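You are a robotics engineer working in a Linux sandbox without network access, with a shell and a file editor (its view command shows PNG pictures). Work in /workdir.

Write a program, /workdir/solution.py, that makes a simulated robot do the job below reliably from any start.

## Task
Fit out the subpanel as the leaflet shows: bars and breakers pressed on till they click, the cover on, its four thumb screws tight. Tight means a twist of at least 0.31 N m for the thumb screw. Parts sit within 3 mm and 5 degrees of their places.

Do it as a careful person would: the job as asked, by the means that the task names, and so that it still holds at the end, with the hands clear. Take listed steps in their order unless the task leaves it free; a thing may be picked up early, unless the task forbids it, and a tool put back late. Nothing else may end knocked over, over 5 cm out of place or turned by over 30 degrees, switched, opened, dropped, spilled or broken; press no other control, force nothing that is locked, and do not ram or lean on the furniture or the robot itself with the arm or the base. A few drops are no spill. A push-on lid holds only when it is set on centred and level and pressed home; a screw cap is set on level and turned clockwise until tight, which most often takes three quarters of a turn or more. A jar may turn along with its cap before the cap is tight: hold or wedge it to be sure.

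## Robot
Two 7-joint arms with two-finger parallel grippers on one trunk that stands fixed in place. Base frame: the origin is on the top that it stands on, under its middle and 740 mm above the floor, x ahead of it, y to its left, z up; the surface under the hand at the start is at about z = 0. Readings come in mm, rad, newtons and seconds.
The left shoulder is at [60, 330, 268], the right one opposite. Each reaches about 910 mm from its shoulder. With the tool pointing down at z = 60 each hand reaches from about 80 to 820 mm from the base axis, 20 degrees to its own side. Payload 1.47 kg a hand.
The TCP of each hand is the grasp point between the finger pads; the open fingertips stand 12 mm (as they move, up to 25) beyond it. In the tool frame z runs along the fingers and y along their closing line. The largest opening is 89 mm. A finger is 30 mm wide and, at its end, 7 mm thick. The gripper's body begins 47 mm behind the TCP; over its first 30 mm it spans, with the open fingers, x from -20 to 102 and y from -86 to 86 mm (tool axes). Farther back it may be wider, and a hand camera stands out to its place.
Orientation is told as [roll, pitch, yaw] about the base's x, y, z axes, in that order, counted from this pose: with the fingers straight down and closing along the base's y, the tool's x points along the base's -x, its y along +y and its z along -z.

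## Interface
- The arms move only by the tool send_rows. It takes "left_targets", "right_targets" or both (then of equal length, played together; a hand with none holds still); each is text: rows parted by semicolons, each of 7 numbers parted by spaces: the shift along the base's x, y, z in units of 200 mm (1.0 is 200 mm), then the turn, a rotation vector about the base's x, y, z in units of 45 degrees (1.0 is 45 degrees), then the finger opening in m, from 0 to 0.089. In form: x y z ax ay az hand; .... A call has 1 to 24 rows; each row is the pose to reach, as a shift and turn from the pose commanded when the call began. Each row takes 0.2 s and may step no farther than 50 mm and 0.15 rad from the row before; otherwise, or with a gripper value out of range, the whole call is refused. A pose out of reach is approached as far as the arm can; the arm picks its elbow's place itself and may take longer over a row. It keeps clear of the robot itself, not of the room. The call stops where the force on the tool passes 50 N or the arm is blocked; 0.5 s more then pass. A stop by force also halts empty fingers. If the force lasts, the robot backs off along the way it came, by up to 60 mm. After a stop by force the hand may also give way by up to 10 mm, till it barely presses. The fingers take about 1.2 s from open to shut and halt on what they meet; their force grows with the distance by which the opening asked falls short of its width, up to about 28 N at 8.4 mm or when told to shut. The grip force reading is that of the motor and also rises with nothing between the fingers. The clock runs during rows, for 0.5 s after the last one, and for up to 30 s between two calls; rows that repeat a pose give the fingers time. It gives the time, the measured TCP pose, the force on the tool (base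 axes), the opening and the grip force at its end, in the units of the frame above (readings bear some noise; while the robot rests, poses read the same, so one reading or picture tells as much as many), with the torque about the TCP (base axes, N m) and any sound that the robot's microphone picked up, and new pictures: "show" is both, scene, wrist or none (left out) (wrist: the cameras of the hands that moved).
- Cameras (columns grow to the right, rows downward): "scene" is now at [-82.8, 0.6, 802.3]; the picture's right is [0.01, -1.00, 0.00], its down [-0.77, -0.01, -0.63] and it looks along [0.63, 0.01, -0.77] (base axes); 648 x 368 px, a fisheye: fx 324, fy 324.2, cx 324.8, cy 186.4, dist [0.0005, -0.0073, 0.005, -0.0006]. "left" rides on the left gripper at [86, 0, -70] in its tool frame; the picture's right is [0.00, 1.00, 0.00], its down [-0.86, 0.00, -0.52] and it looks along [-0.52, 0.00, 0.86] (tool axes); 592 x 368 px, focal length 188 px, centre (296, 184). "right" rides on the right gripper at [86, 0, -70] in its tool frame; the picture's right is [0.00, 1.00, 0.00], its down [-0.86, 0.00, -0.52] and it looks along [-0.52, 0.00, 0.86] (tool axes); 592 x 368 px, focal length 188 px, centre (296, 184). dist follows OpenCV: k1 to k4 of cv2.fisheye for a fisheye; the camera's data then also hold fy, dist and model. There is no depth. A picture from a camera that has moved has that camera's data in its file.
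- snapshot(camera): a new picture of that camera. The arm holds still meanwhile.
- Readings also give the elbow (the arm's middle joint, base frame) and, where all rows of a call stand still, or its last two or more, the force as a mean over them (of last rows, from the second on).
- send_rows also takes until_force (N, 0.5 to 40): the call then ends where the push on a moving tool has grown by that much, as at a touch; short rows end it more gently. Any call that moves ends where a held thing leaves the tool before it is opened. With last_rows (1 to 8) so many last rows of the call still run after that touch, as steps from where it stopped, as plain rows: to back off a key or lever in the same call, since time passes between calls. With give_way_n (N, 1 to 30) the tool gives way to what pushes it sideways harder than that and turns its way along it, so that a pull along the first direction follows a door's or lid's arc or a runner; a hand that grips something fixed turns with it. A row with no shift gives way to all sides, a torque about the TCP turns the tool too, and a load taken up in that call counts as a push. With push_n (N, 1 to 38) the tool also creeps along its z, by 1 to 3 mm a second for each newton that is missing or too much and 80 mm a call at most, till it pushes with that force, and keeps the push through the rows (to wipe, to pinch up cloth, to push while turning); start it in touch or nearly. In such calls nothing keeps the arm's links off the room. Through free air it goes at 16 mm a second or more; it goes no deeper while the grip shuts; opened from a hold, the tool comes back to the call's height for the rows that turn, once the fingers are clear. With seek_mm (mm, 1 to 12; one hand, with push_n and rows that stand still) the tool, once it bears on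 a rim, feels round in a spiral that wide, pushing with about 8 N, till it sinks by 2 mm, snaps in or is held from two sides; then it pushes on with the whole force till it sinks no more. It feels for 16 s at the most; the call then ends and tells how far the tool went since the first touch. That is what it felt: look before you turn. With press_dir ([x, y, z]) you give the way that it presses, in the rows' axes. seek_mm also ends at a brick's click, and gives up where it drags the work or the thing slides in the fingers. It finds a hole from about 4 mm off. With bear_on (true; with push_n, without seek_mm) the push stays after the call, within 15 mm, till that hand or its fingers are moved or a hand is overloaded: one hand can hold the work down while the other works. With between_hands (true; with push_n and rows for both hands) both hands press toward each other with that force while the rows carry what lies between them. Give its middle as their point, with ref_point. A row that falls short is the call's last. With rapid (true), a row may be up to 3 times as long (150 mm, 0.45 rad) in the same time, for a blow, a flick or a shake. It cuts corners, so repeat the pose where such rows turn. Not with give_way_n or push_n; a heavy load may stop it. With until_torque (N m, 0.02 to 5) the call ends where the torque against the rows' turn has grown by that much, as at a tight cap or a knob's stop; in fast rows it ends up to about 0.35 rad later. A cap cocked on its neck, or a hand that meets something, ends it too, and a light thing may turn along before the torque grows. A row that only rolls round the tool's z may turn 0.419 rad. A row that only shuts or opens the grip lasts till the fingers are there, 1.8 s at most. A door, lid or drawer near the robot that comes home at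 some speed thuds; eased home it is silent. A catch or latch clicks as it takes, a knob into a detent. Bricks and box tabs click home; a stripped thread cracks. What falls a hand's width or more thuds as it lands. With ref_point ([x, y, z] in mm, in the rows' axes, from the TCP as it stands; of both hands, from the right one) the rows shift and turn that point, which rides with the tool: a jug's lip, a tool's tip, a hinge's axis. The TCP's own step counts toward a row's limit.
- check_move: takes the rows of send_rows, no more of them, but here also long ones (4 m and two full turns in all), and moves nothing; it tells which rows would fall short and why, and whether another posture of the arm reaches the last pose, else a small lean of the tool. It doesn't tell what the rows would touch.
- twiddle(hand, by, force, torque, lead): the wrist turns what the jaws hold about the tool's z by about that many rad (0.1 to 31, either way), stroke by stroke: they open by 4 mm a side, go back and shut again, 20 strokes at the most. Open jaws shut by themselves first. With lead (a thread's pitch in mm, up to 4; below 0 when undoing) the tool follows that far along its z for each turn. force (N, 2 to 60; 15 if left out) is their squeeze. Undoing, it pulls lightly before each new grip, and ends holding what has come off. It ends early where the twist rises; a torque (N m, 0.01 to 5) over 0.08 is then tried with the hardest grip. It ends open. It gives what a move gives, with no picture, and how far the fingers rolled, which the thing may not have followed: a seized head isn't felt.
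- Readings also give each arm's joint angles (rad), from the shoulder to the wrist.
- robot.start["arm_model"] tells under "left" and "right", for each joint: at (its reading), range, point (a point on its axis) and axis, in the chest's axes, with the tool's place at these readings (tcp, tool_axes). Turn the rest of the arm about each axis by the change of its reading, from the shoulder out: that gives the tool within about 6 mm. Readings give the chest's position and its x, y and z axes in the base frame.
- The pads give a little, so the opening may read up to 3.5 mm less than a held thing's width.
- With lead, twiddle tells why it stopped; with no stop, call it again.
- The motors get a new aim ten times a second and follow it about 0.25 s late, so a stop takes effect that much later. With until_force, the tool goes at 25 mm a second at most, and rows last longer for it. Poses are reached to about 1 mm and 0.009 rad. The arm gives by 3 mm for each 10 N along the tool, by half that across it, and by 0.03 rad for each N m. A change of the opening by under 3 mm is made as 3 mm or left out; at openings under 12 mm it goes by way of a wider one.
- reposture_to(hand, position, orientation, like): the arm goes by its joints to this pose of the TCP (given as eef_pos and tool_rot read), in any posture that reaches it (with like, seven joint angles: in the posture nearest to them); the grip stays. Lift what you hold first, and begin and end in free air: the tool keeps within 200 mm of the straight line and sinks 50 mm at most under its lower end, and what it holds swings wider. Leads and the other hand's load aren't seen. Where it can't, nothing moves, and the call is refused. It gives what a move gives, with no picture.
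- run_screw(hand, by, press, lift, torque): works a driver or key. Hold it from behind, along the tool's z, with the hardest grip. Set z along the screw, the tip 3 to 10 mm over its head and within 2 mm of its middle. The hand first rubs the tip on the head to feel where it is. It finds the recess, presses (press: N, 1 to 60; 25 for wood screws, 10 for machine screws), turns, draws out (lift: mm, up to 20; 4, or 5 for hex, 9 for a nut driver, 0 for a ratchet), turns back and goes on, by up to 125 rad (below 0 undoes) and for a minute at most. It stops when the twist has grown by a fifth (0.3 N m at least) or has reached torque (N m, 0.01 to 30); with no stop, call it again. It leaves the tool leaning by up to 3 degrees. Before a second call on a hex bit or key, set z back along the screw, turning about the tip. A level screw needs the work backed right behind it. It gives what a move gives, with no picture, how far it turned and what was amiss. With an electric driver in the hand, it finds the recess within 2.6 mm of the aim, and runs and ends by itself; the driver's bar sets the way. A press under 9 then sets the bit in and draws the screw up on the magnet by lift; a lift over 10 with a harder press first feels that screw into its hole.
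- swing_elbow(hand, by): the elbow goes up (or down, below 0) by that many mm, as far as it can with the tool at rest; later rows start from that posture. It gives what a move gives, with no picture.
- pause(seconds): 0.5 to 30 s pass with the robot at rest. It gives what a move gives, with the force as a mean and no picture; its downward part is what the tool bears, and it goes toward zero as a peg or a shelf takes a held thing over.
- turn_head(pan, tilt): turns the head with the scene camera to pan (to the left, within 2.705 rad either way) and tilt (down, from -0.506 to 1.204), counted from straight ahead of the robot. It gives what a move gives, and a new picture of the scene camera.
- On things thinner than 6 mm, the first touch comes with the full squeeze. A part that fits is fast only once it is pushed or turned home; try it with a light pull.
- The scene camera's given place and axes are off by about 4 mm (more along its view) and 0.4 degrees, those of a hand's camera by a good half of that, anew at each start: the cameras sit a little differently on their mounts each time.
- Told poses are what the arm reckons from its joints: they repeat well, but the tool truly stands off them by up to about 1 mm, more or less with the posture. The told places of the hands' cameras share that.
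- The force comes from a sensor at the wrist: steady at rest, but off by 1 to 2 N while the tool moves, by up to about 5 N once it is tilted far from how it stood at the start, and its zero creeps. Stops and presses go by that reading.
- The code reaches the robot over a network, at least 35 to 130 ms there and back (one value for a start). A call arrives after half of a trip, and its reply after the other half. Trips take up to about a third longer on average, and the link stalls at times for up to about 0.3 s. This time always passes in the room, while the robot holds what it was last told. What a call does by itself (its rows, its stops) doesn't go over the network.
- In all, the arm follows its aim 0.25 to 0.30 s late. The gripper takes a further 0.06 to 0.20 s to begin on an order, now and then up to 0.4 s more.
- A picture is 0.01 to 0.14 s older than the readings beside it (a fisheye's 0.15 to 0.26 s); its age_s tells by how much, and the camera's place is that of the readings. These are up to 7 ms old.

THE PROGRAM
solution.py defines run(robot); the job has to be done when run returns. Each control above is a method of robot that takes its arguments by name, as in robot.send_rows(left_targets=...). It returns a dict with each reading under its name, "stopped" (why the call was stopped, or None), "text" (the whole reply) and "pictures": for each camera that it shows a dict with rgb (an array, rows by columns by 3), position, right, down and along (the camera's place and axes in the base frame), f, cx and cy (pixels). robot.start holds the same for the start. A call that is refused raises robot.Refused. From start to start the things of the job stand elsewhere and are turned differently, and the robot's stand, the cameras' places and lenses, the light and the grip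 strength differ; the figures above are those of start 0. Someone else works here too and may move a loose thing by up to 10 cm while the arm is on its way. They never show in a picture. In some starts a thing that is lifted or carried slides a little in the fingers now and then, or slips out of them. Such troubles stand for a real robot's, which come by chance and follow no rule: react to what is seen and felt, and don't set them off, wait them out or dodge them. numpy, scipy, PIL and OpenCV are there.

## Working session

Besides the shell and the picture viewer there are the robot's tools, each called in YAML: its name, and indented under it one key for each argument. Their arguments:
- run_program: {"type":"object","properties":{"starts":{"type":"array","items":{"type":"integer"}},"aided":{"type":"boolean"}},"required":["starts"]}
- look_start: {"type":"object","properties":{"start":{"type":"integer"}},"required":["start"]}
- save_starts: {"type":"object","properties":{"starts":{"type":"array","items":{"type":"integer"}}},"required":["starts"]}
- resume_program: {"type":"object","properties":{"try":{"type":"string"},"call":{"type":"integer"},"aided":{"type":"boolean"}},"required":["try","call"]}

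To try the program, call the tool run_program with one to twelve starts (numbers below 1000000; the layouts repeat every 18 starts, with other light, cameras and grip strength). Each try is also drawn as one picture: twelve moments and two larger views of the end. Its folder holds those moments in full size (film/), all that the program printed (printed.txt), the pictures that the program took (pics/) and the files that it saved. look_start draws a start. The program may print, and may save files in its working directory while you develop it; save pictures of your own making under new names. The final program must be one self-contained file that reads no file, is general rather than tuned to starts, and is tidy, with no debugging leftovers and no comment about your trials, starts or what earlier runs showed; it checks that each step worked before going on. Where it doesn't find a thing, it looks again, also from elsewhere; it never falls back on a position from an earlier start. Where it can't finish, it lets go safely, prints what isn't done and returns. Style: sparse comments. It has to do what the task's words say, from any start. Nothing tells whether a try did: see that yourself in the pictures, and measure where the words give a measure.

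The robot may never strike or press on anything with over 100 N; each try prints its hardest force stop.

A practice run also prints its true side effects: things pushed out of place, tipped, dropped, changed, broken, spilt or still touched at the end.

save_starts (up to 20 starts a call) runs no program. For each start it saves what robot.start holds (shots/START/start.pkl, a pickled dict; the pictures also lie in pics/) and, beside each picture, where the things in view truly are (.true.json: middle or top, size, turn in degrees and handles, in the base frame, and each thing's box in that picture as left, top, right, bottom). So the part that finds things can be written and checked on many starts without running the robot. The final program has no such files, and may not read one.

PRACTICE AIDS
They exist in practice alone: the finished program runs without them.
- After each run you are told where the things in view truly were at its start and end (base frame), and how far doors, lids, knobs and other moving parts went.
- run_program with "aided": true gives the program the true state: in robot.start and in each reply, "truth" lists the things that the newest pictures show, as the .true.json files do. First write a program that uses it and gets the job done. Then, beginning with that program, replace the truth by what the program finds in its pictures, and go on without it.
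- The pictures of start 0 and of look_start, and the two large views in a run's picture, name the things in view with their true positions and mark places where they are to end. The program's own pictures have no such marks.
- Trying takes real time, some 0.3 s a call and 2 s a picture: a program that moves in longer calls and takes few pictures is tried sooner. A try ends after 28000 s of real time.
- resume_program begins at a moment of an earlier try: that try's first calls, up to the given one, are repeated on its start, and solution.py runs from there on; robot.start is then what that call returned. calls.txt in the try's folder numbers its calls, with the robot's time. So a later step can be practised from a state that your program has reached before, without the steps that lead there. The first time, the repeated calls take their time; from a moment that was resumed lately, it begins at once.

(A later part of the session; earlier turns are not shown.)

View /workdir/runs/034_start156/film.png

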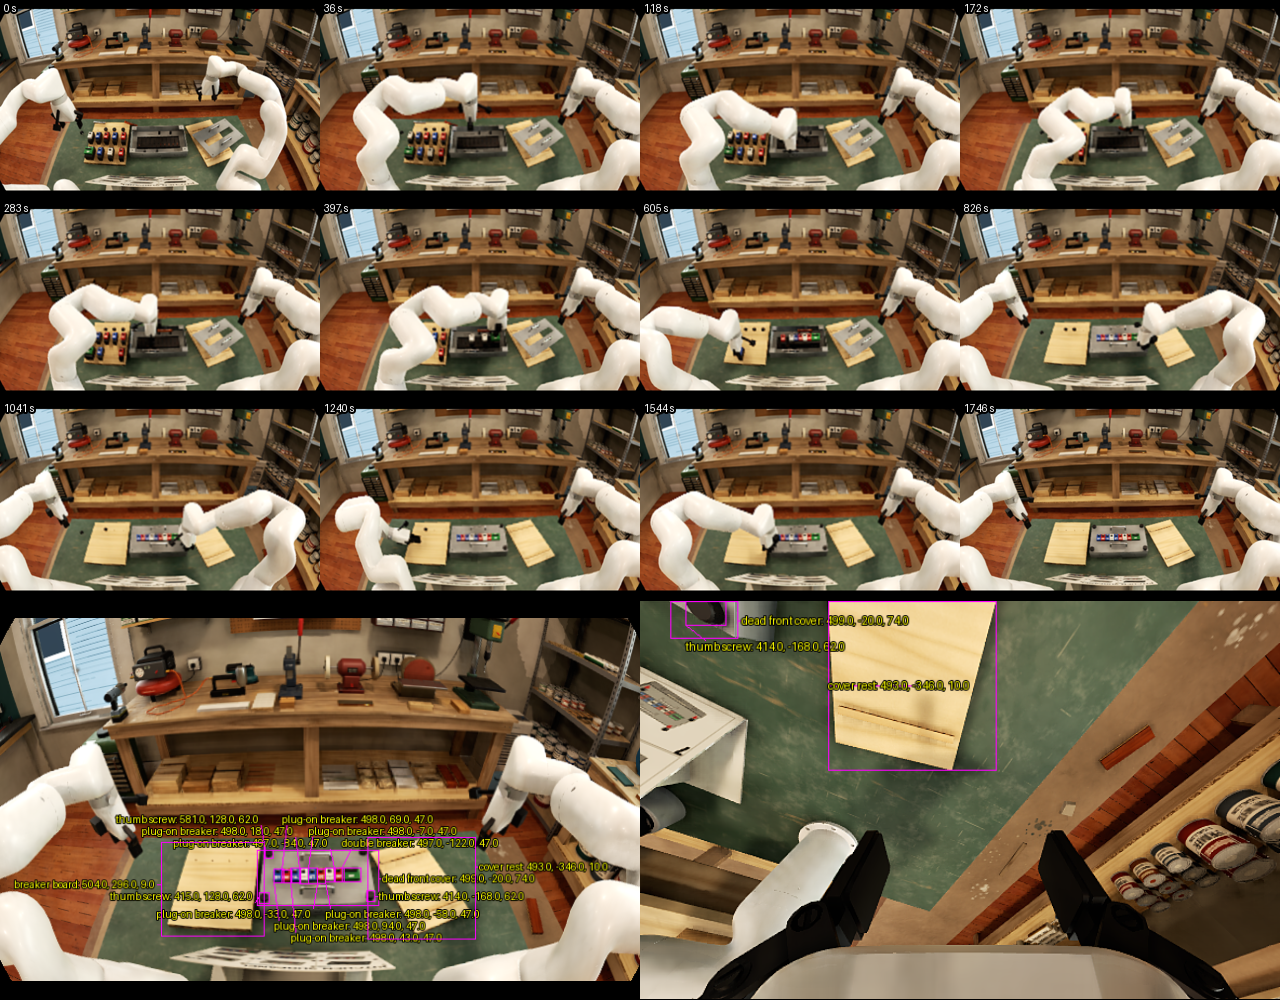

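```bash
cd /workdir && wc -l src/*.py && cat src/e_hand.py
```

```text
   122 src/a_geom.py
   115 src/b_shape.py
   143 src/c_models.py
   205 src/d_view.py
   242 src/e_hand.py
   211 src/f_plan.py
   438 src/g_find.py
   644 src/h_job.py
  2120 total


# ---------------------------------------------------------------- hands

UPPER_ARM, FOREARM, WRIST = np.array([(52.5, 0, 293), (-77.5, 0, 342.5), (-76, 0, 246.8)])
CLEAR = 104.0  # everything on the table stays under this height
STILL = (0, 0, 0)


class Trouble(Exception):
    """A step did not go as planned."""


class Slipped(Trouble):
    """A held thing has left the fingers."""


@cache
def finger_points(width, opening):
    """The room that the fingers sweep between two openings, in the tool's frame."""
    tip = tip_reach(width)
    one = np.vstack([surface((-15, width / 2, tip - 9), (15, opening / 2 + 7.3, tip), 3.8),
                     surface((-15, width / 2, tip - 40), (15, opening / 2 + 13, tip - 9), 5)])
    return np.vstack([one, one * [1, -1, 1]])


@cache
def body_points(opening):
    tip, link, knuckle = tip_reach(opening), opening / 2 + 26, 54 + 0.38 * opening
    blocks = [((-12, -link, tip - 53), (12, link, tip - 42), 10), ((-10, -knuckle, -75), (10, knuckle, tip - 56), 12),
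              ((-23, -53, -90), (23, 53, -46), 12), ((-33, -54, -190), (33, 54, -90), 22),
              ((60, -17, -100), (103, 17, -64), 12), ((-56, -20, -119), (-33, 20, -82), 14),
              ((-50, -50, -300), (50, 50, -190), 34)]
    return np.vstack([surface(*block) for block in blocks])


class Hand:
    def __init__(self, robot, name, shared):
        self.robot, self.name, self.shared = robot, name, shared
        self.side = 1 if name == "left" else -1
        self.shoulder = np.array([60.0, 330.0 * self.side, 268.0])
        self.mirror = np.resize([-self.side, 1], 7)
        # Rolling the upper arm turns the shoulder's housing away from the leaflet's stand.
        self.swivel = 22 * DEG * self.side
        self.lens, self.gain = np.zeros(len(LENS_DOUBT)), np.ones(3)
        self.asked = 89.0
        self.load, self.width = np.zeros((0, 3)), 0.0

    def call(self, control, **arguments):
        try:
            reply = getattr(self.robot, control)(**arguments)
        except self.robot.Refused as why:
            raise Trouble(f"{control} was refused: {why}")
        self.shared.update(reply)
        heard = "".join(line for line in reply["text"].splitlines() if line.startswith("heard"))
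        self.shared["latched"] += heard.count("snap") + heard.count("click") - heard.count("pop")
        return reply

    @property
    def pose(self):
        turn = Rotation.from_euler("xyz", self.shared[self.name + "_tool_rot"]).as_rotvec()
        return frame(self.shared[self.name + "_eef_pos"], turn) @ spin(Y, 180)

    @property
    def at(self):
        return self.pose[:3, 3]

    @property
    def opening(self):
        return self.shared[self.name + "_opening"]

    @property
    def force(self):
        return np.array(self.shared[self.name + "_ft_force"], float)

    @property
    def joints(self):
        return np.array(self.shared[self.name + "_joint angles"]) / DEG * self.mirror

    def posture(self, poses):
        """For tool poses, with the elbow up: the wrist's place and the joint angles in degrees."""
        x, z = poses[..., :3, 0], poses[..., :3, 2]
        wrist = foot = poses[..., :3, 3] - WRIST[2] * z
        kink = np.arctan2(UPPER_ARM[0], UPPER_ARM[2]) - np.arctan2(FOREARM[0], FOREARM[2])
        for _ in range(7):
            way = wrist - self.shoulder
            elbow = np.pi + kink - corner(norm(UPPER_ARM), norm(FOREARM), np.linalg.norm(way, axis=-1))
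            ahead = UPPER_ARM[0] + FOREARM[0] * np.cos(elbow) + FOREARM[2] * np.sin(elbow)
            along = UPPER_ARM[2] - FOREARM[0] * np.sin(elbow) + FOREARM[2] * np.cos(elbow)
            reach = np.hypot(way[..., 0], way[..., 1])
            aside = np.arcsin((ahead * np.sin(self.swivel) / reach).clip(-1, 1))
            pan = np.arctan2(way[..., 1], way[..., 0]) - aside
            shoulder = np.arctan2(reach * np.cos(aside), way[..., 2]) - np.arctan2(ahead * np.cos(self.swivel), along)
            out = blend(X, Y, pan)
            upper = blend(Z, out, shoulder)
            front = blend(blend(out, -Z, shoulder), np.cross(Z, out), self.swivel)
            forearm = blend(upper, front, elbow)
            offset = unit(forearm - z * dot(forearm, z)[..., None])
            wrist = foot + WRIST[0] * offset
        roll, bend = turn_about(forearm, np.cross(upper, front), np.cross(forearm, z)), np.arccos(dot(forearm, z).clip(-1, 1))
        return wrist, np.stack([pan, shoulder, 0 * pan + self.swivel, elbow, roll, bend, turn_about(z, offset, x)], -1) / DEG

    def tool_at(self, joints):
        T = frame(self.shoulder)
        for axis, degrees, link in zip((Z, Y) * 4, joints, (0, 0, UPPER_ARM, FOREARM, 0, WRIST, 0)):
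            T = T @ spin(axis, degrees) @ frame(link)
        return T @ spin(Z, 180)

    def strain(self, poses):
        """Above 1 where a joint would be near its limit, or the upper arm or the wrist near the leaflet's stand."""
        wrist, joints = self.posture(poses)
        pan, shoulder, _, elbow, roll, bend, twist = np.moveaxis(joints, -1, 0)
        stoop = 1 + (shoulder - np.interp(-self.side * pan, [5, 20, 35, 55], [44, 49, 50, 56])) / 150
        low = (stand_height(wrist[..., 0] - 110) + 70) / np.maximum(wrist[..., 2], 1)
        return np.max([stoop, 1 + (52 - elbow) / 200, elbow / 155, abs(roll) / 105, abs(bend - 82) / 60, abs(twist) / 148, low], 0)

    def within_reach(self, T):
        inward = unit((self.shoulder - T[:3, 3]) * [1, 1, 0])
        poses = np.array([frame(k * inward) @ T for k in range(0, 200, 10)])
        return poses[self.strain(poses).clip(0.98).argmin()]

    def move(self, control, **arguments):
        """Tells why a moving call was stopped, if it was."""
        stopped = self.call(control, **arguments)["stopped"]
        if len(self.load) and ("left the tool" in (stopped or "") or self.opening < 0.5 * self.width):
            self.load = self.load[:0]
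            raise Slipped("it slipped out of the fingers")
        if "arm was blocked" in (stopped or ""):
            self.call("swing_elbow", hand=self.name, by=80)
            raise Trouble(f"the {self.name} arm met something")
        return stopped

    def rows(self, shifts, opening=None, yaw=0.0, **options):
        """Shifts the tool row by row, and turns it evenly about the upright by `yaw` degrees in all."""
        self.asked = self.asked if opening is None else float(np.clip(opening, 0, 89))
        rows = [(*np.array(way) / 200, 0, 0, yaw / 45 * n / len(shifts), self.asked / 1000) for n, way in enumerate(shifts, 1)]
        text = ";".join(" ".join(f"{v:.6f}" for v in row) for row in rows)
        return self.move("send_rows", **{self.name + "_targets": text}, **options)

    def slide(self, way, step=25.0, opening=None, **options):
        n = int(np.clip(np.ceil(norm(way) / step), 1, 24))
        return self.rows([np.array(way, float) * (i + 1) / n for i in range(n)], opening, **options)

    def ease_to(self, height, step=2.0, force=4.0):
        """Goes gently down or up till the TCP is at this height; tells whether it met something first."""
        way = height - self.at[2]
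        legs = int(np.ceil(abs(way) / (24 * step)))
        return any(self.slide(way / legs * Z, step, until_force=force) for _ in range(legs))

    def draw_out(self):
        """Draws a held thing gently off its place, giving way sideways where it sticks; tells whether it came free."""
        height, rest = self.at[2] + 14, self.force
        for pull in (5, 8, 10, 12):
            if not self.ease_to(height, 1.5, pull):
                return True
            self.slide(0.3 * (self.force - rest) * [1, 1, 0] - Z)
        return False

    def lift(self):
        if not self.draw_out():
            raise Trouble("it sticks where it is")
        self.rise(12)

    def swing(self, T):
        """Goes straight by the joints to a pose, in the planned posture."""
        turn = Rotation.from_matrix((T @ spin(Y, 180))[:3, :3]).as_euler("xyz")
        like = self.posture(T)[1] * self.mirror * DEG
        stopped = self.move("reposture_to", hand=self.name, position=list(T[:3, 3]), orientation=list(turn), like=list(like))
        if stopped or norm(self.at - T[:3, 3]) > 4:
            raise Trouble(f"the {self.name} hand does not get to {np.round(T[:3, 3])}")

    def too_low(self, T):
        """By how much a pose has to be lifted for the gripper and its load to be above everything."""
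        return max(0, CLEAR - apply(T, np.vstack([finger_points(0, 40), body_points(60), self.load]))[:, 2].min())

    def rise(self, step=25.0):
        if self.too_low(self.pose) > 3:
            self.slide(self.too_low(self.pose) * Z, step)

    def dip(self, T):
        """How far the gripper or its load would come under the clear height on a swing to T, and the pose halfway."""
        poses = [self.tool_at(joints) for joints in np.linspace(self.joints, self.posture(T)[1], 11)]
        return max(map(self.too_low, poses)), poses[5]

    def travel(self, T, opening=None):
        """Goes up, over everything and carefully down to a pose."""
        self.rise()
        dip, _ = self.dip(self.pose)
        if dip > 6:
            # The elbow has strayed, and the tool swings out while it comes back.
            self.slide((dip + 5) * Z)
            self.swing(self.pose)
        above = shift(z=self.too_low(T)) @ T
        for _ in range(4):
            dip, halfway = self.dip(above)
            if dip < 6:
                break
            self.swing(shift(z=dip + 10) @ halfway)
        self.swing(above)
        if opening is not None and abs(opening - self.asked) > 1:
            self.grip(opening)
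        if above[2, 3] - T[2, 3] > 3 and self.ease_to(T[2, 3], 5, 6):
            raise Trouble(f"the {self.name} hand met something on its way down")

    def unwind(self):
        """Takes the arm to its waiting place, with the elbow up and the wrist in the middle of its range."""
        if self.at[2] < 320:
            self.slide((0, 0, 330 - self.at[2]), 40)
        self.swing(pointing_down((450, 330 * self.side, 330), 180))

    def park(self):
        T = pointing_down((420, 470 * self.side, 280), 150 * self.side)
        if norm(self.at - T[:3, 3]) > 20:
            self.travel(T)

    def press(self, lowest, most=46.0):
        """Presses down in steps till a click is heard; the arm's sideways creep under load is steered against."""
        out, rest, latched = unit((self.at - self.shoulder) * [1, 1, 0]), self.force, self.shared["latched"]
        for _ in range(16):
            load = self.force - rest
            if self.shared["latched"] > latched or self.force[2] > most - 1.5 or self.at[2] < lowest:
                break
            depth = min(5.0, 0.6 * (most - self.force[2]))
            if self.slide(-depth * (Z + 0.27 * out * (load[2] > 1)) + 0.2 * load * [1, 1, 0]):
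                break

    def seek(self):
        self.rows([STILL] * 2, push_n=5, seek_mm=3, press_dir=[0, 0, -1])

    def grip(self, opening):
        self.rows([STILL], opening)

    def hold(self, shape, grasp):
        self.load, self.width = apply(inv(grasp), shape.points), self.opening

    def release(self, opening):
        self.load = self.load[:0]
        self.grip(opening)

    def look(self):
        picture = self.call("snapshot", camera=self.name)["pictures"][self.name]
        return View(picture, self.pose, self.opening, self.lens, self.gain)
```

```bash
cd /workdir && cat src/h_job.py | head -420
```

```text
# ---------------------------------------------------------------- the job

class Entry(NamedTuple):
    """Heights above a part's place: where to look, where to start feeling, and where it may be let go."""
    look: float
    feel: float
    free: float


BREAKER_ENTRY, BAR_ENTRY, SCREW_ENTRY, TABLE_ENTRY = Entry(68, 47, 5), Entry(32, 9, 3.8), Entry(19, 10, 2.2), Entry(30, 8, 4)
NUDGES = (0.9, -0.9, 1.8, -1.8, 0, 2.7, -2.7)
COUNTS = {"green": 1, "red": 3, "blue": 3, "white": 2, "screw": 4, "copper": 1, "silver": 1}
TWIST = 0.39
LOWEST_EYE = BOX_TOP + 55
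LOOKOUTS = [(-130, -80), (-130, 80), (-130, 330)] + [(x, y) for x in (-30, 130) for y in (-520, -300, -80, 80, 330, 560)]


class Job:
    def __init__(self, robot):
        self.shared = shared = dict(robot.start, latched=0)
        self.left, self.right = self.hands = [Hand(robot, name, shared) for name in ("left", "right")]
        self.hand = self.left
        self.box = self.board = self.cover = None
        self.board_pushed = np.zeros(3)
        self.loose, self.fitted = [], []

    def known(self, but=None):
        things = [(BOX, self.box), (BOARD, self.board), (COVER, self.cover)]
        things += [(part.shape, part.pose) for part in self.fitted + self.loose if part is not but]
        return [(shape, T) for shape, T in things if T is not None]

    def missing(self, kind):
        return COUNTS[kind] - sum(part.kind == kind for part in self.fitted + self.loose)

    def use(self, hand):
        for other in self.hands:
            if other is not hand:
                other.park()
        self.hand = hand
        return hand

    def upright_at(self, point, yaws, ease=0.92):
        """The hand and the upright pose that are best for work at a point; the hand in use is preferred."""
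        choices = [(hand, pointing_down(point, yaw)) for hand in self.hands for yaw in yaws]

        def cost(choice):
            hand, T = choice
            strain = max(hand.strain(T), hand.strain(shift(z=hand.too_low(T)) @ T))
            return max(strain, ease) + 0.04 * (hand is not self.hand) + 0.003 * norm(rotvec(T @ inv(hand.pose)))
        return min(choices, key=cost)

    def view_from(self, hand, T):
        self.use(hand).travel(hand.within_reach(T), 89)
        return hand.look()

    # ------------------------------------------------------------ finding

    def prepare(self):
        self.right.unwind()
        self.left.unwind()
        for y in (60, -140, 260):
            overview = self.view_from(self.left, pointing_down((520, y, 330), 180))
            self.box = find_box(overview)
            if self.box is not None:
                break
        else:
            raise Trouble("the box was not found")
        self.calibrate(self.right)
        self.calibrate(self.left)
        views = [overview]
        for y in (330, 200, 460):
            views.append(self.view_from(self.left, pointing_down((560, self.box[1, 3] + y, 330), 180)))
            self.board = find_board(views, self.known())
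            if self.board is not None:
                self.survey()
                return
        raise Trouble("the board with the parts was not found")

    def calibrate(self, hand):
        """Finds a hand camera's errors from several pictures of the empty box."""
        views = []
        for yaw, x, y, z, lean in ((180, -30, 0, 200, 0), (180, 10, 0, 150, 20), (90, 0, 40, 200, 0), (90, 0, 0, 130, 0), (30, 30, 0, 200, 0)):
            T = frame(self.box[:3, 3]) @ pointing_down((x, y * hand.side, z), yaw * hand.side) @ spin(Y, -lean)
            views.append(self.view_from(hand, T))
        found = fit(BOX_MARKS, self.box, views, "xyc", (10, 8, 6, 4, 3), lens=hand.lens)
        found = fit(BOX, found.pose, views, "xyc", (3, 2, 1.5, 1.5), lens=hand.lens)
        if found.match < 0.5:
            raise Trouble(f"the {hand.name} camera does not make out the box")
        self.box = found.pose
        balance(views, self.box)

    def survey(self, keep=None):
        """Looks the board over and lists the loose parts anew."""
        places = ((-60, 0, 200, 180), (80, 130, 190, 180), (80, -110, 190, 180), (110, -60, 190, 90))
        views = [self.view_from(self.left, frame(self.board[:3, 3]) @ pointing_down(place[:3], place[3])) for place in places]
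        self.loose = [part for part in self.loose if part is keep or self.in_box(part.middle)]
        levels = Relief(self.known()).levels
        for kind in COUNTS:
            if kind == "screw":
                board = find_board(views[:3], [thing for thing in self.known() if thing[0] is not BOARD])
                self.board = self.board if board is None else board
            count = self.missing(kind)
            if count > 0:
                self.loose += [Part(kind, f.pose, kind in COLOURS and f.match > 0.55 and f.pose[2, 2] > 0.999)
                               for f in find_parts(kind, count, views, self.known(), levels, self.board[:3, 3])]

    def in_box(self, point, margin=0.0):
        return bool((abs(apply(inv(self.box), point)[:2]) < BOX_HALF + margin).all())

    def on_board(self, point):
        return point[2] > BOARD_TOP - 1 and bool((abs(apply(inv(self.board), point)[:2]) < BOARD_HALF + 25).all())

    def track_box(self, view, wide=False, more=()):
        """Follows the box, with all that is in it, to where a picture shows it."""
        if view.eye[2] < LOWEST_EYE:
            return True
        shape, start = (BOX, self.box) if self.cover is None else (COVER, self.cover)
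        others = [(part.shape, part.pose) for part in self.fitted + list(more)]
        places = itertools.product((-75, 0, 75), (-75, 0, 75), range(-16, 17, 2)) if wide else [(0, 0, 0)]
        guesses = [start @ shift(x, y) @ spin(Z, yaw) for x, y, yaw in places]
        seen = fit(shape, start, [view], "xyc", (3, 2, 1.5, 1.5), others)
        if seen.match < 0.6:
            seen = max(seen, best_fit(shape, guesses, [view], 38 if wide else 6, "xyc", others=others), key=lambda f: f.match)
        if seen.match < 0.4:
            return False
        moved = seen.pose @ inv(start)
        for part in self.fitted + [part for part in self.loose if self.in_box(part.middle) and part not in more]:
            part.pose = moved @ part.pose
        self.box, self.cover = moved @ self.box, None if self.cover is None else seen.pose
        return True

    def refind_box(self):
        for y in (0, 60, -60):
            hand, T = self.upright_at(self.box[:3, 3] + (-20, y, 240), [180])
            if self.track_box(self.view_from(hand, T), wide=True):
                return
        raise Trouble("the box is not where it was")

    def close_views(self, point, known):
        """Pictures of a point, one after the other, from different sides on which nothing hides it."""
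        hand, _ = self.upright_at(point + 60 * Z, [180])
        rim = point + np.array([(0, 0, 0), (10, 0, 0), (-10, 0, 0), (0, 10, 0), (0, -10, 0)])
        yaws = np.arange(0, 360, 30)
        poses = [hand.within_reach(pointing_down((*point[:2], max(point[2] + 75, 130)), yaw)) for yaw in yaws]
        costs = np.zeros(len(yaws))
        for k, T in enumerate(poses):
            eye = apply(T, (86, 0, -70))
            hidden = sum(shape.hides(apply(inv(P), eye), apply(inv(P), rim), -0.5).sum() for shape, P in nearby(known, point))
            costs[k] = hidden + norm((T[:3, 3] - point)[:2]) / 40 + 50 * (hand.strain(T) > 1) + 0.1 * norm(rotvec(T @ inv(hand.pose)))
        for _ in range(4):
            k = costs.argmin()
            yield self.view_from(hand, poses[k])
            costs += np.interp(abs(wrap(yaws - yaws[k])), [0, 30, 60, 90, 120, 150], [20, 8, 4, 0, 0, 1])

    def inspect(self, kind, point, guess=None):
        """Looks closely for a part at or near a point; one that shows only at a distance is looked at again."""
        known = self.known()
        levels = Relief(known).levels
        for _ in range(2):
            shots, views = self.close_views(point, known), []
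            for _ in range(2):
                views += itertools.islice(shots, 2)
                found = find_parts(kind, 1, views, known, levels, point, guess, self.in_box(point, 40))
                if found and found[0].match > 0.6:
                    break
            else:
                found += find_tumbled(kind, views, known, point) if kind in COLOURS else []
            if not found:
                return None
            part = Part(kind, max(found, key=lambda f: f.match).pose)
            if norm((part.middle - point)[:2]) < 35:
                break
            point, guess = part.middle, part.pose
        self.loose.append(part)
        return part

    def hunt(self, kind, point):
        """Searches the table and the box for a part, beginning near a point."""
        tried = []
        lookouts = [self.box[:3, 3] + (x, y, 210) for x, y in LOOKOUTS]
        for lookout in sorted(lookouts, key=lambda lookout: norm(lookout - point)):
            view = self.view_from(*self.upright_at(lookout, [180]))
            marks = sorted(seeds(kind, view, self.known(), self.in_box(lookout, 50)), key=lambda seed: -seed[0])
            fresh = (mark for _, mark, _ in marks if all(norm((mark - other)[:2]) > 45 for other in tried))
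            for mark in itertools.islice(fresh, 2):
                tried.append(mark)
                with suppress(Trouble):
                    found = self.inspect(kind, mark)
                    if found:
                        return found
        return None

    def refind(self, part):
        """Looks for a part where it was last thought to be; if it is not there, things around it may have moved too."""
        self.loose.remove(part)
        found = self.inspect(part.kind, part.middle, part.pose)
        if found and norm(found.middle - part.middle) < 12:
            found.failed, found.doubted = part.failed, part.doubted
        elif not found or self.on_board(found.middle):
            self.survey(keep=found)
            self.loose = [other for other in self.loose if other.sure or other.kind != part.kind or norm(other.middle - part.middle) > 8]
        return found or (self.hunt(part.kind, part.middle) if self.missing(part.kind) else None)

    def locate(self, kind, goal, part):
        """A loose part of this kind whose pose is known well, if possible the one last handled."""
        for _ in range(4):
            if part not in self.loose:
                parts = [part for part in self.loose if part.kind == kind]
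                part = min(parts, key=lambda p: norm(p.middle - goal[:3, 3]) + 50 * p.turns_needed, default=None)
            if part is None:
                self.survey()
                part = self.hunt(kind, self.board[:3, 3]) if all(other.kind != kind for other in self.loose) else None
            elif not part.sure:
                part = self.refind(part)
            if part:
                return part
        return None

    # ------------------------------------------------------------ moving parts

    def free_holes(self):
        holes = [self.box @ shift(x, y, SCREW_REST) for x, y in SCREW_HOLES]
        return [T for T in holes if not any(part.is_at(T) for part in self.fitted + self.loose)]

    def resting_places(self, part, turns, relief, hand):
        """Poses on open ground near the board or the box where a part may be set down for this hand, with their costs."""
        grid = np.vstack([self.board[:3, 3] + [(x, y, 0) for x in range(-100, 141, 20) for y in range(-100, 241, 20)],
                          self.box[:3, 3] + [(150, y, 0) for y in range(-80, 161, 20)]])
        room = relief.room(grid) - (25 if part.kind == "screw" else 52)
        strain = hand.strain(np.array([pointing_down(point + 140 * Z, 180) for point in grid]))
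        stretch = (np.linalg.norm((grid - hand.shoulder)[:, :2], axis=1) - 430).clip(0) / 10 * (turns > 0)
        costs = 0.1 * (60 - room).clip(0) + 3 * (-room).clip(0) + np.linalg.norm(grid - part.middle, axis=1) / 100 + stretch
        costs[(room < (0 if part.kind == "screw" else -24)) | (strain > 0.98)] = np.inf
        targets, extras = [], []
        for _ in range(5):
            point, cost = grid[costs.argmin()], costs.min()
            costs[np.linalg.norm(grid - point, axis=1) < 70] = np.inf
            level = float(relief.height[relief.cells(point)])
            for rest, yaw in itertools.product(part.rests(turns) if cost < np.inf else [], range(0, 360, 15)):
                T = resting(part.shape, spin(Z, yaw) @ rest)
                T = frame((point - part.shape.middle(T)) * [1, 1, 0] + level * Z) @ T
                if relief.room(apply(T, part.shape.skin[0])).min() > 4:
                    targets.append(T)
                    extras.append(cost)
        if turns == 1 and targets:
            nexts = np.array([[axes(part.shape.middle(T) + 8 * Z, side * np.cross(T[:3, 2], Z), -Z - 1.2 * T[:3, 2]) @ shift(z=-22)
                               for T in targets] for side in (1, -1)])
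            later = [effort(hand, poses, 90) + 50 * (relief.margins_kept(poses, body_points(40)) < 4) for poses in nexts]
            extras += np.min(later, 0).clip(0, 60) - 15
        return targets, extras

    def plan(self, part, goal):
        """A move straight to the goal or, failing that, to where the part can be taken better."""
        others = self.known(but=part)
        here = Relief(others)
        yaws = range(0, 360, 15) if part.kind == "screw" else (0, 180) if part.kind in BAR_PLACES else (0,)
        finisher = min(self.hands, key=lambda hand: norm(hand.shoulder - goal[:3, 3]))
        options = []
        if part.kind not in COLOURS or angle(part.pose[:3, 2], Z) < 12:
            options.append((0, [goal @ spin(Z, yaw) for yaw in yaws], 0, here))
        if part.kind in COLOURS and options:
            # Between two neighbours the fingers cannot follow a breaker all the way: it slides down the last bit.
            options.append((12, [goal], 0, Relief([(shape, T if shape is BOX else shift(z=-MOST_DROP) @ T) for shape, T in others])))
        if part.kind == "screw" and not (part.turns_needed == 0 and self.in_box(part.middle)):
            holes = [T for T in self.free_holes() if finisher.strain(T @ pointing_down((0, 0, 100), 180)) < 1]
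            options.append((8, [T @ spin(Z, yaw) for T in holes for yaw in yaws], 0, here))
        for turns, hand in itertools.product(range(part.turns_needed + 1), self.hands):
            taker = finisher if turns == part.turns_needed == 0 and not part.failed else self.left
            cost = 60 + 30 * turns + 80 * (turns == part.turns_needed) + 60 * (hand is not taker)
            options.append((cost, *self.resting_places(part, turns, here, hand), here))
        best = None
        for (cost, targets, extras, relief), hand in itertools.product(options, self.hands):
            extras = np.add(extras, cost + 4 * (hand is not self.hand))
            best = plan_move(hand, part, np.array(targets), extras, here, relief, best.cost if best else np.inf) or best
        return best

    def push_free(self, part, goal, limit):
        """Slides a hemmed-in part, or the board beside it, if that makes a move cheaper than `limit`; tells whether it did."""
        def displace(parts, way):
            for other in parts:
                other.pose = frame(way) @ other.pose
            self.board = self.board if part in parts else frame(way) @ self.board

        hand, others = min(self.hands, key=lambda hand: norm(hand.shoulder - part.middle)), self.known(but=part)
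        riders = [other for other in self.loose if other is not part and self.on_board(other.middle)]
        aboard = [self.board] + [other.pose for other in riders]
        fixed = Relief([thing for thing in self.known() if all(thing[1] is not T for T in aboard)])
        around, beside = Relief(others), Relief([thing for thing in self.known() if thing[0] is not BOARD])
        options = [(*push, [part]) for push in itertools.islice(pushes(hand, part.shape, part.pose, (30, 50, 80, 120), 1, around, around), 8)]
        options += [(cost + 30, T, way, riders) for cost, T, way in pushes(hand, BOARD, self.board, (20,), 8, fixed, beside)
                    if norm(self.board_pushed + way) < 42]
        best = None
        for cost, T, way, parts in options:
            displace(parts, way)
            move = self.plan(part, goal)
            displace(parts, -way)
            if move and move.cost + cost / 2 < limit:
                limit, best = move.cost + cost / 2, (T, way, parts)
        if best is None:
            return False
        T, way, parts = best
        self.use(hand).travel(shift(z=40) @ T, 0)
        if hand.ease_to(T[2, 3]):
            raise Trouble("the fingers met something")
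        displace(parts, way)
        part.sure = False
        hand.slide(way + (5 if part in parts else 12) * unit(way), 2.5, until_force=8 if part in parts else 28)
        hand.slide(-3 * unit(way))
        if part not in parts:
            self.board_pushed += way
            self.survey(keep=part)
        return True

    def pick(self, part, move):
        """Takes a part up and tells the tool's pose on it."""
        hand = self.use(move.hand)
        hand.travel(shift(z=45) @ part.pose @ move.grasp, move.opening)
        views, others = [hand.look()], nearby(self.known(but=part), part.middle)
        dofs = "xy" if part.kind == "screw" else "xyc"
        seen = best_fit(part.shape, [part.pose], views, 4, dofs, (3, 2, 1.5, 1.5), others)
        if seen.match > 0.35 and norm(part.shape.middle(seen.pose) - part.middle) < 4.5:
            part.pose = seen.pose
        elif not part.doubted and len(views[0].outline(part.shape, part.pose, others)[0]) > 20:
            part.doubted = True
            raise Trouble("it is not where it was")
        T = part.pose @ move.grasp
        part.failed.append(T)
        hand.swing(shift(z=42) @ T)
        if hand.ease_to(T[2, 3]) and hand.at[2] > T[2, 3] + 2:
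            raise Trouble("the fingers met something")
        hand.grip(0)
        if abs(hand.opening - move.width) > 2.5:
            raise Trouble(f"the fingers closed to {hand.opening} mm, not {move.width}")
        grasp = inv(part.pose) @ T @ frame((inv(T) @ hand.pose)[:3, 3] * [1, 0, 1])
        hand.hold(part.shape, grasp)
        return grasp

    def aim(self, part, hand, place, grasp, height, may_turn):
        """Brings a held part right over a place in the box by sight; tells that place and the tool's pose on the part."""
        for _ in range(3):
            view = hand.look()
            held = in_hand(part.kind, grasp, view, may_turn)
            hand.hold(part.shape, held)
            part.pose = hand.pose @ inv(held)
            if not self.track_box(view, more=[part]):
                raise Trouble("the box does not show where it was")
            target = self.box @ place
            if part.kind == "screw" and view.eye[2] > LOWEST_EYE:
                hole = fit(COVER_HOLE, target, [view], "xy", (3, 2, 1.5), [(part.shape, part.pose)])
                target = hole.pose if hole.match > 0.45 and norm((hole.pose - target)[:3, 3]) < 2.5 else target
            T = shift(z=height) @ target @ held
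            near = norm(rotvec(T @ inv(hand.pose))) < 0.05 and norm((T[:3, 3] - hand.at)[:2]) < 4
            hand.swing(T)
            if near:
                break
        return target, held

    def feel_in(self, hand, T, entry, stop=-2.0):
        """Lowers a held part till the tool is `stop` above T, feeling for the way in where it catches."""
        def arrived():
            hand.ease_to(T[2, 3] + stop, 1.4 if entry is BREAKER_ENTRY else 1.0)
            return hand.at[2] - T[2, 3] < max(entry.free, stop + 1.5)
        if hand.ease_to(T[2, 3] + entry.feel, 4, 5):
            return False
        if arrived():
            return True
        if entry is BREAKER_ENTRY:
            for nudge in NUDGES:
                aside = (T[:3, 3] + nudge * self.box[:3, 1] - hand.at) * [1, 1, 0]
                hand.rows([2 * Z, 2 * Z + aside])
                if arrived():
                    return True
        elif entry is not TABLE_ENTRY:
            for _ in range(2):
                hand.seek()
                if hand.at[2] - T[2, 3] < entry.free:
                    return True
        return False

    def put(self, part, move, grasp):
        """Sets a held part down at the move's target."""
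        hand, target, in_box = move.hand, move.target, self.in_box(move.target[:3, 3])
        entry = SCREW_ENTRY if part.kind == "screw" else BAR_ENTRY if part.kind in BAR_PLACES else BREAKER_ENTRY
        entry, place, held, stop = entry if in_box else TABLE_ENTRY, inv(self.box) @ target, grasp, -2.0
        hand.travel(shift(z=entry.look) @ target @ grasp)
        for first in (True, False):
            if in_box:
                target, held = self.aim(part, hand, place, grasp, entry.look, first)
            else:
                held = in_hand(part.kind, grasp, hand.look(), first)
                hand.swing(shift(z=entry.look) @ target @ held)
            T = target @ held
            if entry is BREAKER_ENTRY:
                stop = clearance(Relief([(other.shape, other.pose) for other in self.fitted]), T, move)
            seated = self.feel_in(hand, T, entry, stop)
            if seated or not hand.draw_out():
                hand.release(move.release)
                part.pose, part.sure, part.failed, part.doubted = target, in_box and seated, [], False
                return
            hand.ease_to(T[2, 3] + entry.look, 3, 8)
        raise Trouble("it does not go into its place")

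    def carry(self, part, move):
        """Takes a part to the move's target or, failing that, back to where it was."""
        part.sure, hand = False, move.hand
        grasp = self.pick(part, move)
        origin = part.pose
        try:
            hand.lift()
            try:
                self.put(part, move, grasp)
                # A bar that was turned over on the way is looked at again: it would fit its posts upside down too.
                part.sure &= part.kind not in BAR_PLACES or origin[2, 2] > 0.7
            except Slipped:
                raise
            except Trouble:
                part.pose = origin
                hand.travel(shift(z=20) @ origin @ grasp)
```

```bash
cd /workdir && sed -n 420,650p src/h_job.py
```

```text
                hand.travel(shift(z=20) @ origin @ grasp)
                in_hole = part.kind == "screw" and part.turns_needed == 0
                self.feel_in(hand, origin @ grasp, SCREW_ENTRY if in_hole else TABLE_ENTRY)
                hand.release(move.opening)
                raise
        except Slipped:
            part.pose, part.failed = hand.pose @ inv(grasp), []
            below = Relief(self.known(but=part)).levels(part.middle)[0]
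            part.pose = shift(z=below - apply(part.pose, part.shape.points)[:, 2].min()) @ part.pose
            for other in self.loose:
                other.sure &= norm(other.middle - part.middle) > 110
            raise

    def bring_nearer(self, part, goal):
        move = self.plan(part, goal)
        cost = move.cost if move else np.inf
        if cost > AWKWARD and not part.is_at(goal) and self.push_free(part, goal, cost):
            return
        if move:
            self.carry(part, move)
        elif not part.is_at(goal):
            raise Trouble("there is no room to grasp it")

    def let_go(self):
        """Sets down what a hand holds, opens it a little and lifts it clear."""
        hand = self.hand
        if len(hand.load):
            with suppress(Slipped):
                hand.ease_to(hand.at[2] - apply(hand.pose, hand.load)[:, 2].min(), 2)
        if hand.asked < 3 < hand.opening:
            hand.release(hand.opening + 6)
        hand.rise()

    # ------------------------------------------------------------ fastening

    def press_on(self, part):
        """Presses a bar, or a breaker beside its toggle, with shut fingertips."""
        spot, turn = ((0, 0, BAR_TOP), 90) if part.kind in BAR_PLACES else ((-19, 0, BREAKER_TOP), 0)
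        yaw = heading(self.box[:3, 0]) + turn
        self.hand.rise()
        hand, T = self.upright_at(apply(part.pose, spot) + tip_reach(0) * Z, (yaw, yaw + 180))
        self.use(hand).travel(shift(z=16) @ T, 0)
        sits = hand.ease_to(T[2, 3] - 4, 1.2) and hand.at[2] < T[2, 3] + 5
        if sits:
            hand.press(T[2, 3] - 5)
        hand.slide((0, 0, 30))
        if not sits:
            raise Trouble("it does not sit in its place")

    def press_home(self, *more):
        """Presses the nearest bars and breakers till each of them has been heard to latch; one may spring up again."""
        parts = [part for part in self.fitted + list(more) if part.kind != "screw"]
        centre = more[0].middle if more else self.hand.at
        for part in sorted(parts, key=lambda part: norm(part.middle - centre)):
            if self.shared["latched"] < len(parts) and (self.cover is None or part.kind in COLOURS):
                self.press_on(part)
        if self.shared["latched"] < len(parts):
            raise Trouble("it did not click")

    def tighten(self, part):
        """Turns a screw that stands in its hole down till it is tight; after an early stop, its knob must be seen down."""
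        self.hand.rise()
        point = apply(part.pose, (0, 0, 16.5 + tip_reach(25)))
        hand = min(self.hands, key=lambda hand: norm(hand.shoulder - point))
        T = pointing_down(point, heading(point - hand.shoulder) + 270)
        self.use(hand).travel(shift(z=30) @ T, 37)
        seen = fit(part.shape, part.pose, [hand.look()], "xy", (3, 2, 1.5, 1.5))
        pose = seen.pose if seen.match > 0.45 and norm((seen.pose - part.pose)[:3, 3]) < 2.5 else part.pose
        T = frame((pose - part.pose)[:3, 3]) @ T
        hand.swing(shift(z=28) @ T)
        if hand.ease_to(T[2, 3]) and hand.at[2] > T[2, 3] + 2:
            raise Trouble("the fingers met something")
        # A quarter turn at a time: longer strokes swing the elbow round toward the leaflet's stand.
        for quarters in range(26):
            stopped = hand.move("twiddle", hand=hand.name, by=np.pi / 2, force=15, torque=TWIST, lead=0.8)
            if stopped:
                break
            hand.rows([STILL] * 13, yaw=np.clip(rotvec(T @ inv(hand.pose))[2] / DEG, 0, 110))
        hand.grip(37)
        hand.rise(12)
        self.refind_box()
        if "torque asked for" not in (stopped or "") or (quarters < 12 and not self.has_come_down(part)):
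            raise Trouble("it does not turn down tight")

    def has_come_down(self, screw):
        views = list(itertools.islice(self.close_views(screw.middle, self.known(but=screw)), 2))
        return fit(screw.shape, shift(z=-1.5) @ screw.pose, views, "xyz", (4, 3, 2, 1.5, 1.5)).pose[2, 3] < SCREW_REST - 1.5

    def install(self, kind, place):
        """Brings a part of this kind to a place in the box and fastens it there."""
        part, misfit = None, False
        for _ in range(16):
            try:
                part = self.locate(kind, self.box @ place, part)
                if part is None:
                    break
                if misfit or not part.is_at(self.box @ place):
                    misfit = False
                    self.bring_nearer(part, self.box @ place)
                if part.sure and part.is_at(self.box @ place):
                    part.pose, part.sure, misfit = self.box @ place, False, True
                    self.tighten(part) if kind == "screw" else self.press_home(part)
                    self.loose.remove(part)
                    self.fitted.append(part)
                    return
            except Trouble as why:
                print(f"{kind}: {why}; trying again")
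                if part:
                    part.sure = False
                self.let_go()
                if self.in_box(self.hand.at, 30) or "box" in str(why):
                    self.refind_box()
        raise Trouble("it could not be fitted" if part else "it was not found")

    # ------------------------------------------------------------ the cover

    def locate_cover(self, guess):
        """The cover's pose, from a search and then from two pictures right above it."""
        known = [thing for thing in self.known() if thing[0] is BOX]
        places = [self.box[:3, 3] + (x, y, 0) for x, y in ((0, -370), (0, -200), (0, -520), (0, 0))]
        for place in places if guess is None else [guess[:3, 3]] + places:
            views = [self.view_from(self.right, pointing_down((place[0] - 20, place[1], 300), 180))]
            on_box = self.in_box(place, 60)
            cover = find_cover(views, [] if on_box else known, 65 if on_box else 20, [] if guess is None else [guess])
            if cover is not None:
                views.append(self.view_from(self.right, pointing_down(cover[:3, 3] + (0, 20, 190), -90)))
                seen = fit(COVER, cover, views, "xyzabc", (6, 4, 3, 2, 1.5))
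                if seen.match > 0.45:
                    return seen.pose
        return None

    def cover_in_hand(self, grasp):
        """The tool's pose on the held cover, which may have sagged about the line between the pads."""
        def merit(seen):
            return seen.match - 0.015 * norm(apply(seen.pose @ grasp, pivot) - pivot)

        pivot = 15 * Z
        for least in (0.6, 0.55, 0.45):
            view = self.right.look()
            views = [view.within(view.tool)]
            sagged = [about(inv(grasp), pivot, spin(Y, sag)) for sag in range(-8, 49, 4)]
            rough = max((fit(COVER, T, views, "xyzabc", (8, 6, 4, 3, 2, 1.5)) for T in sagged), key=merit)
            seen = max((fit(COVER, rough.pose @ shift(y=y), views, "xyzabc", (5, 3, 2, 1.5)) for y in range(-16, 17, 4)), key=merit)
            if seen.match > least:
                self.right.hold(COVER, inv(seen.pose))
                return inv(seen.pose)
        raise Trouble("it does not show in the hand")

    def pick_cover(self, cover, seat):
        """Takes the cover where a handle bends down, so that it cannot swing about the handle."""
        hand = self.right
        grasps = np.array([pointing_down((a * HANDLE[0], b * 46, COVER_THICK + 1 + tip_reach(10)), -90 * b) for a in (1, -1) for b in (1, -1)])
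        grasp = grasps[(effort(hand, cover @ grasps, 100) + effort(hand, seat @ grasps, 60)).argmin()]
        hand.travel(shift(z=50) @ cover @ grasp, 36)
        seen = fit(COVER, cover, [hand.look()], "xyc", (5, 4, 3, 2, 1.5))
        if seen.match < 0.45:
            raise Trouble("it is not where it was")
        T = seen.pose @ grasp
        hand.swing(shift(z=45) @ T)
        if hand.ease_to(T[2, 3]) and hand.at[2] > T[2, 3] + 3:
            raise Trouble("the fingers met something")
        hand.grip(0)
        if not 6 < hand.opening < 14:
            raise Trouble("the handle is not between the fingers")
        hand.hold(COVER, grasp)
        hand.lift()
        return self.cover_in_hand(grasp)

    def put_cover(self, grasp, place):
        """Carries the cover high enough for it to sag on the way, levels it and lowers it round the breakers."""
        hand = self.right
        hand.slide((0, 0, max(0, 290 - hand.at[2])), 8)
        hand.swing(shift(z=150) @ self.box @ place @ grasp)
        for n, nudge in enumerate(((0, 0), (0, 0), (0, 1.2), (0, -1.2), (1, 0), (-1, 0))):
            for height in (110, 60, 34, 26)[2 * bool(n):]:
                grasp = self.cover_in_hand(grasp)
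                T = shift(*nudge) @ self.box @ place @ grasp
                hand.swing(shift(z=height) @ T)
            hand.ease_to(T[2, 3] - 3, 1.0)
            if hand.at[2] - T[2, 3] < 4:
                hand.release(30)
                return
            hand.ease_to(T[2, 3] + 34, 2, 8)
        raise Trouble("it does not go round the breakers")

    def install_cover(self):
        cover = None
        self.track_box(self.view_from(self.right, pointing_down(self.box[:3, 3] + (0, 20, 190), -90)))
        for _ in range(8):
            try:
                cover = self.locate_cover(cover)
                if cover is None:
                    break
                place = shift(z=BOX_TOP) @ spin(Z, 180 * (angle(self.box[:3, 0], cover[:3, 0]) > 90))
                seat = self.box @ place
                if abs(apply(cover, COVER.points) - apply(seat, COVER.points)).max() < 6:
                    self.cover = seat
                    return
                self.put_cover(self.pick_cover(cover, seat), place)
                cover = seat
            except Trouble as why:
                print(f"cover: {why}; trying again")
                self.let_go()
        raise Trouble("it could not be put on" if cover is not None else "it was not found")


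def run(robot):
    job = Job(robot)
    steps = [("finding the box and the parts", job.prepare)]
    steps += [(f"{metal} bar", partial(job.install, metal, shift(*at, BAR_SEAT))) for metal, at in BAR_PLACES.items()]
    steps += [(f"{colour} breaker in slot {int(slot)}", partial(job.install, colour, shift(0, (slot - 5.5) * SLOT_PITCH, BREAKER_SEAT)))
              for colour, slot in BREAKER_STEPS]
    steps += [("cover", job.install_cover)]
    steps += [(f"thumb screw {n}", partial(job.install, "screw", shift(*at, SCREW_REST))) for n, at in enumerate(SCREW_HOLES, 1)]
    steps += [("all breakers latched", job.press_home)]
    try:
        while steps:
            steps[0][1]()
            print("done:", steps.pop(0)[0])
    except Exception as why:
        print(f"{steps[0][0]}: {why}")
        print("not done:", ", ".join(name for name, _ in steps))
    with suppress(Trouble):
        job.let_go()
        job.hand.park()
```

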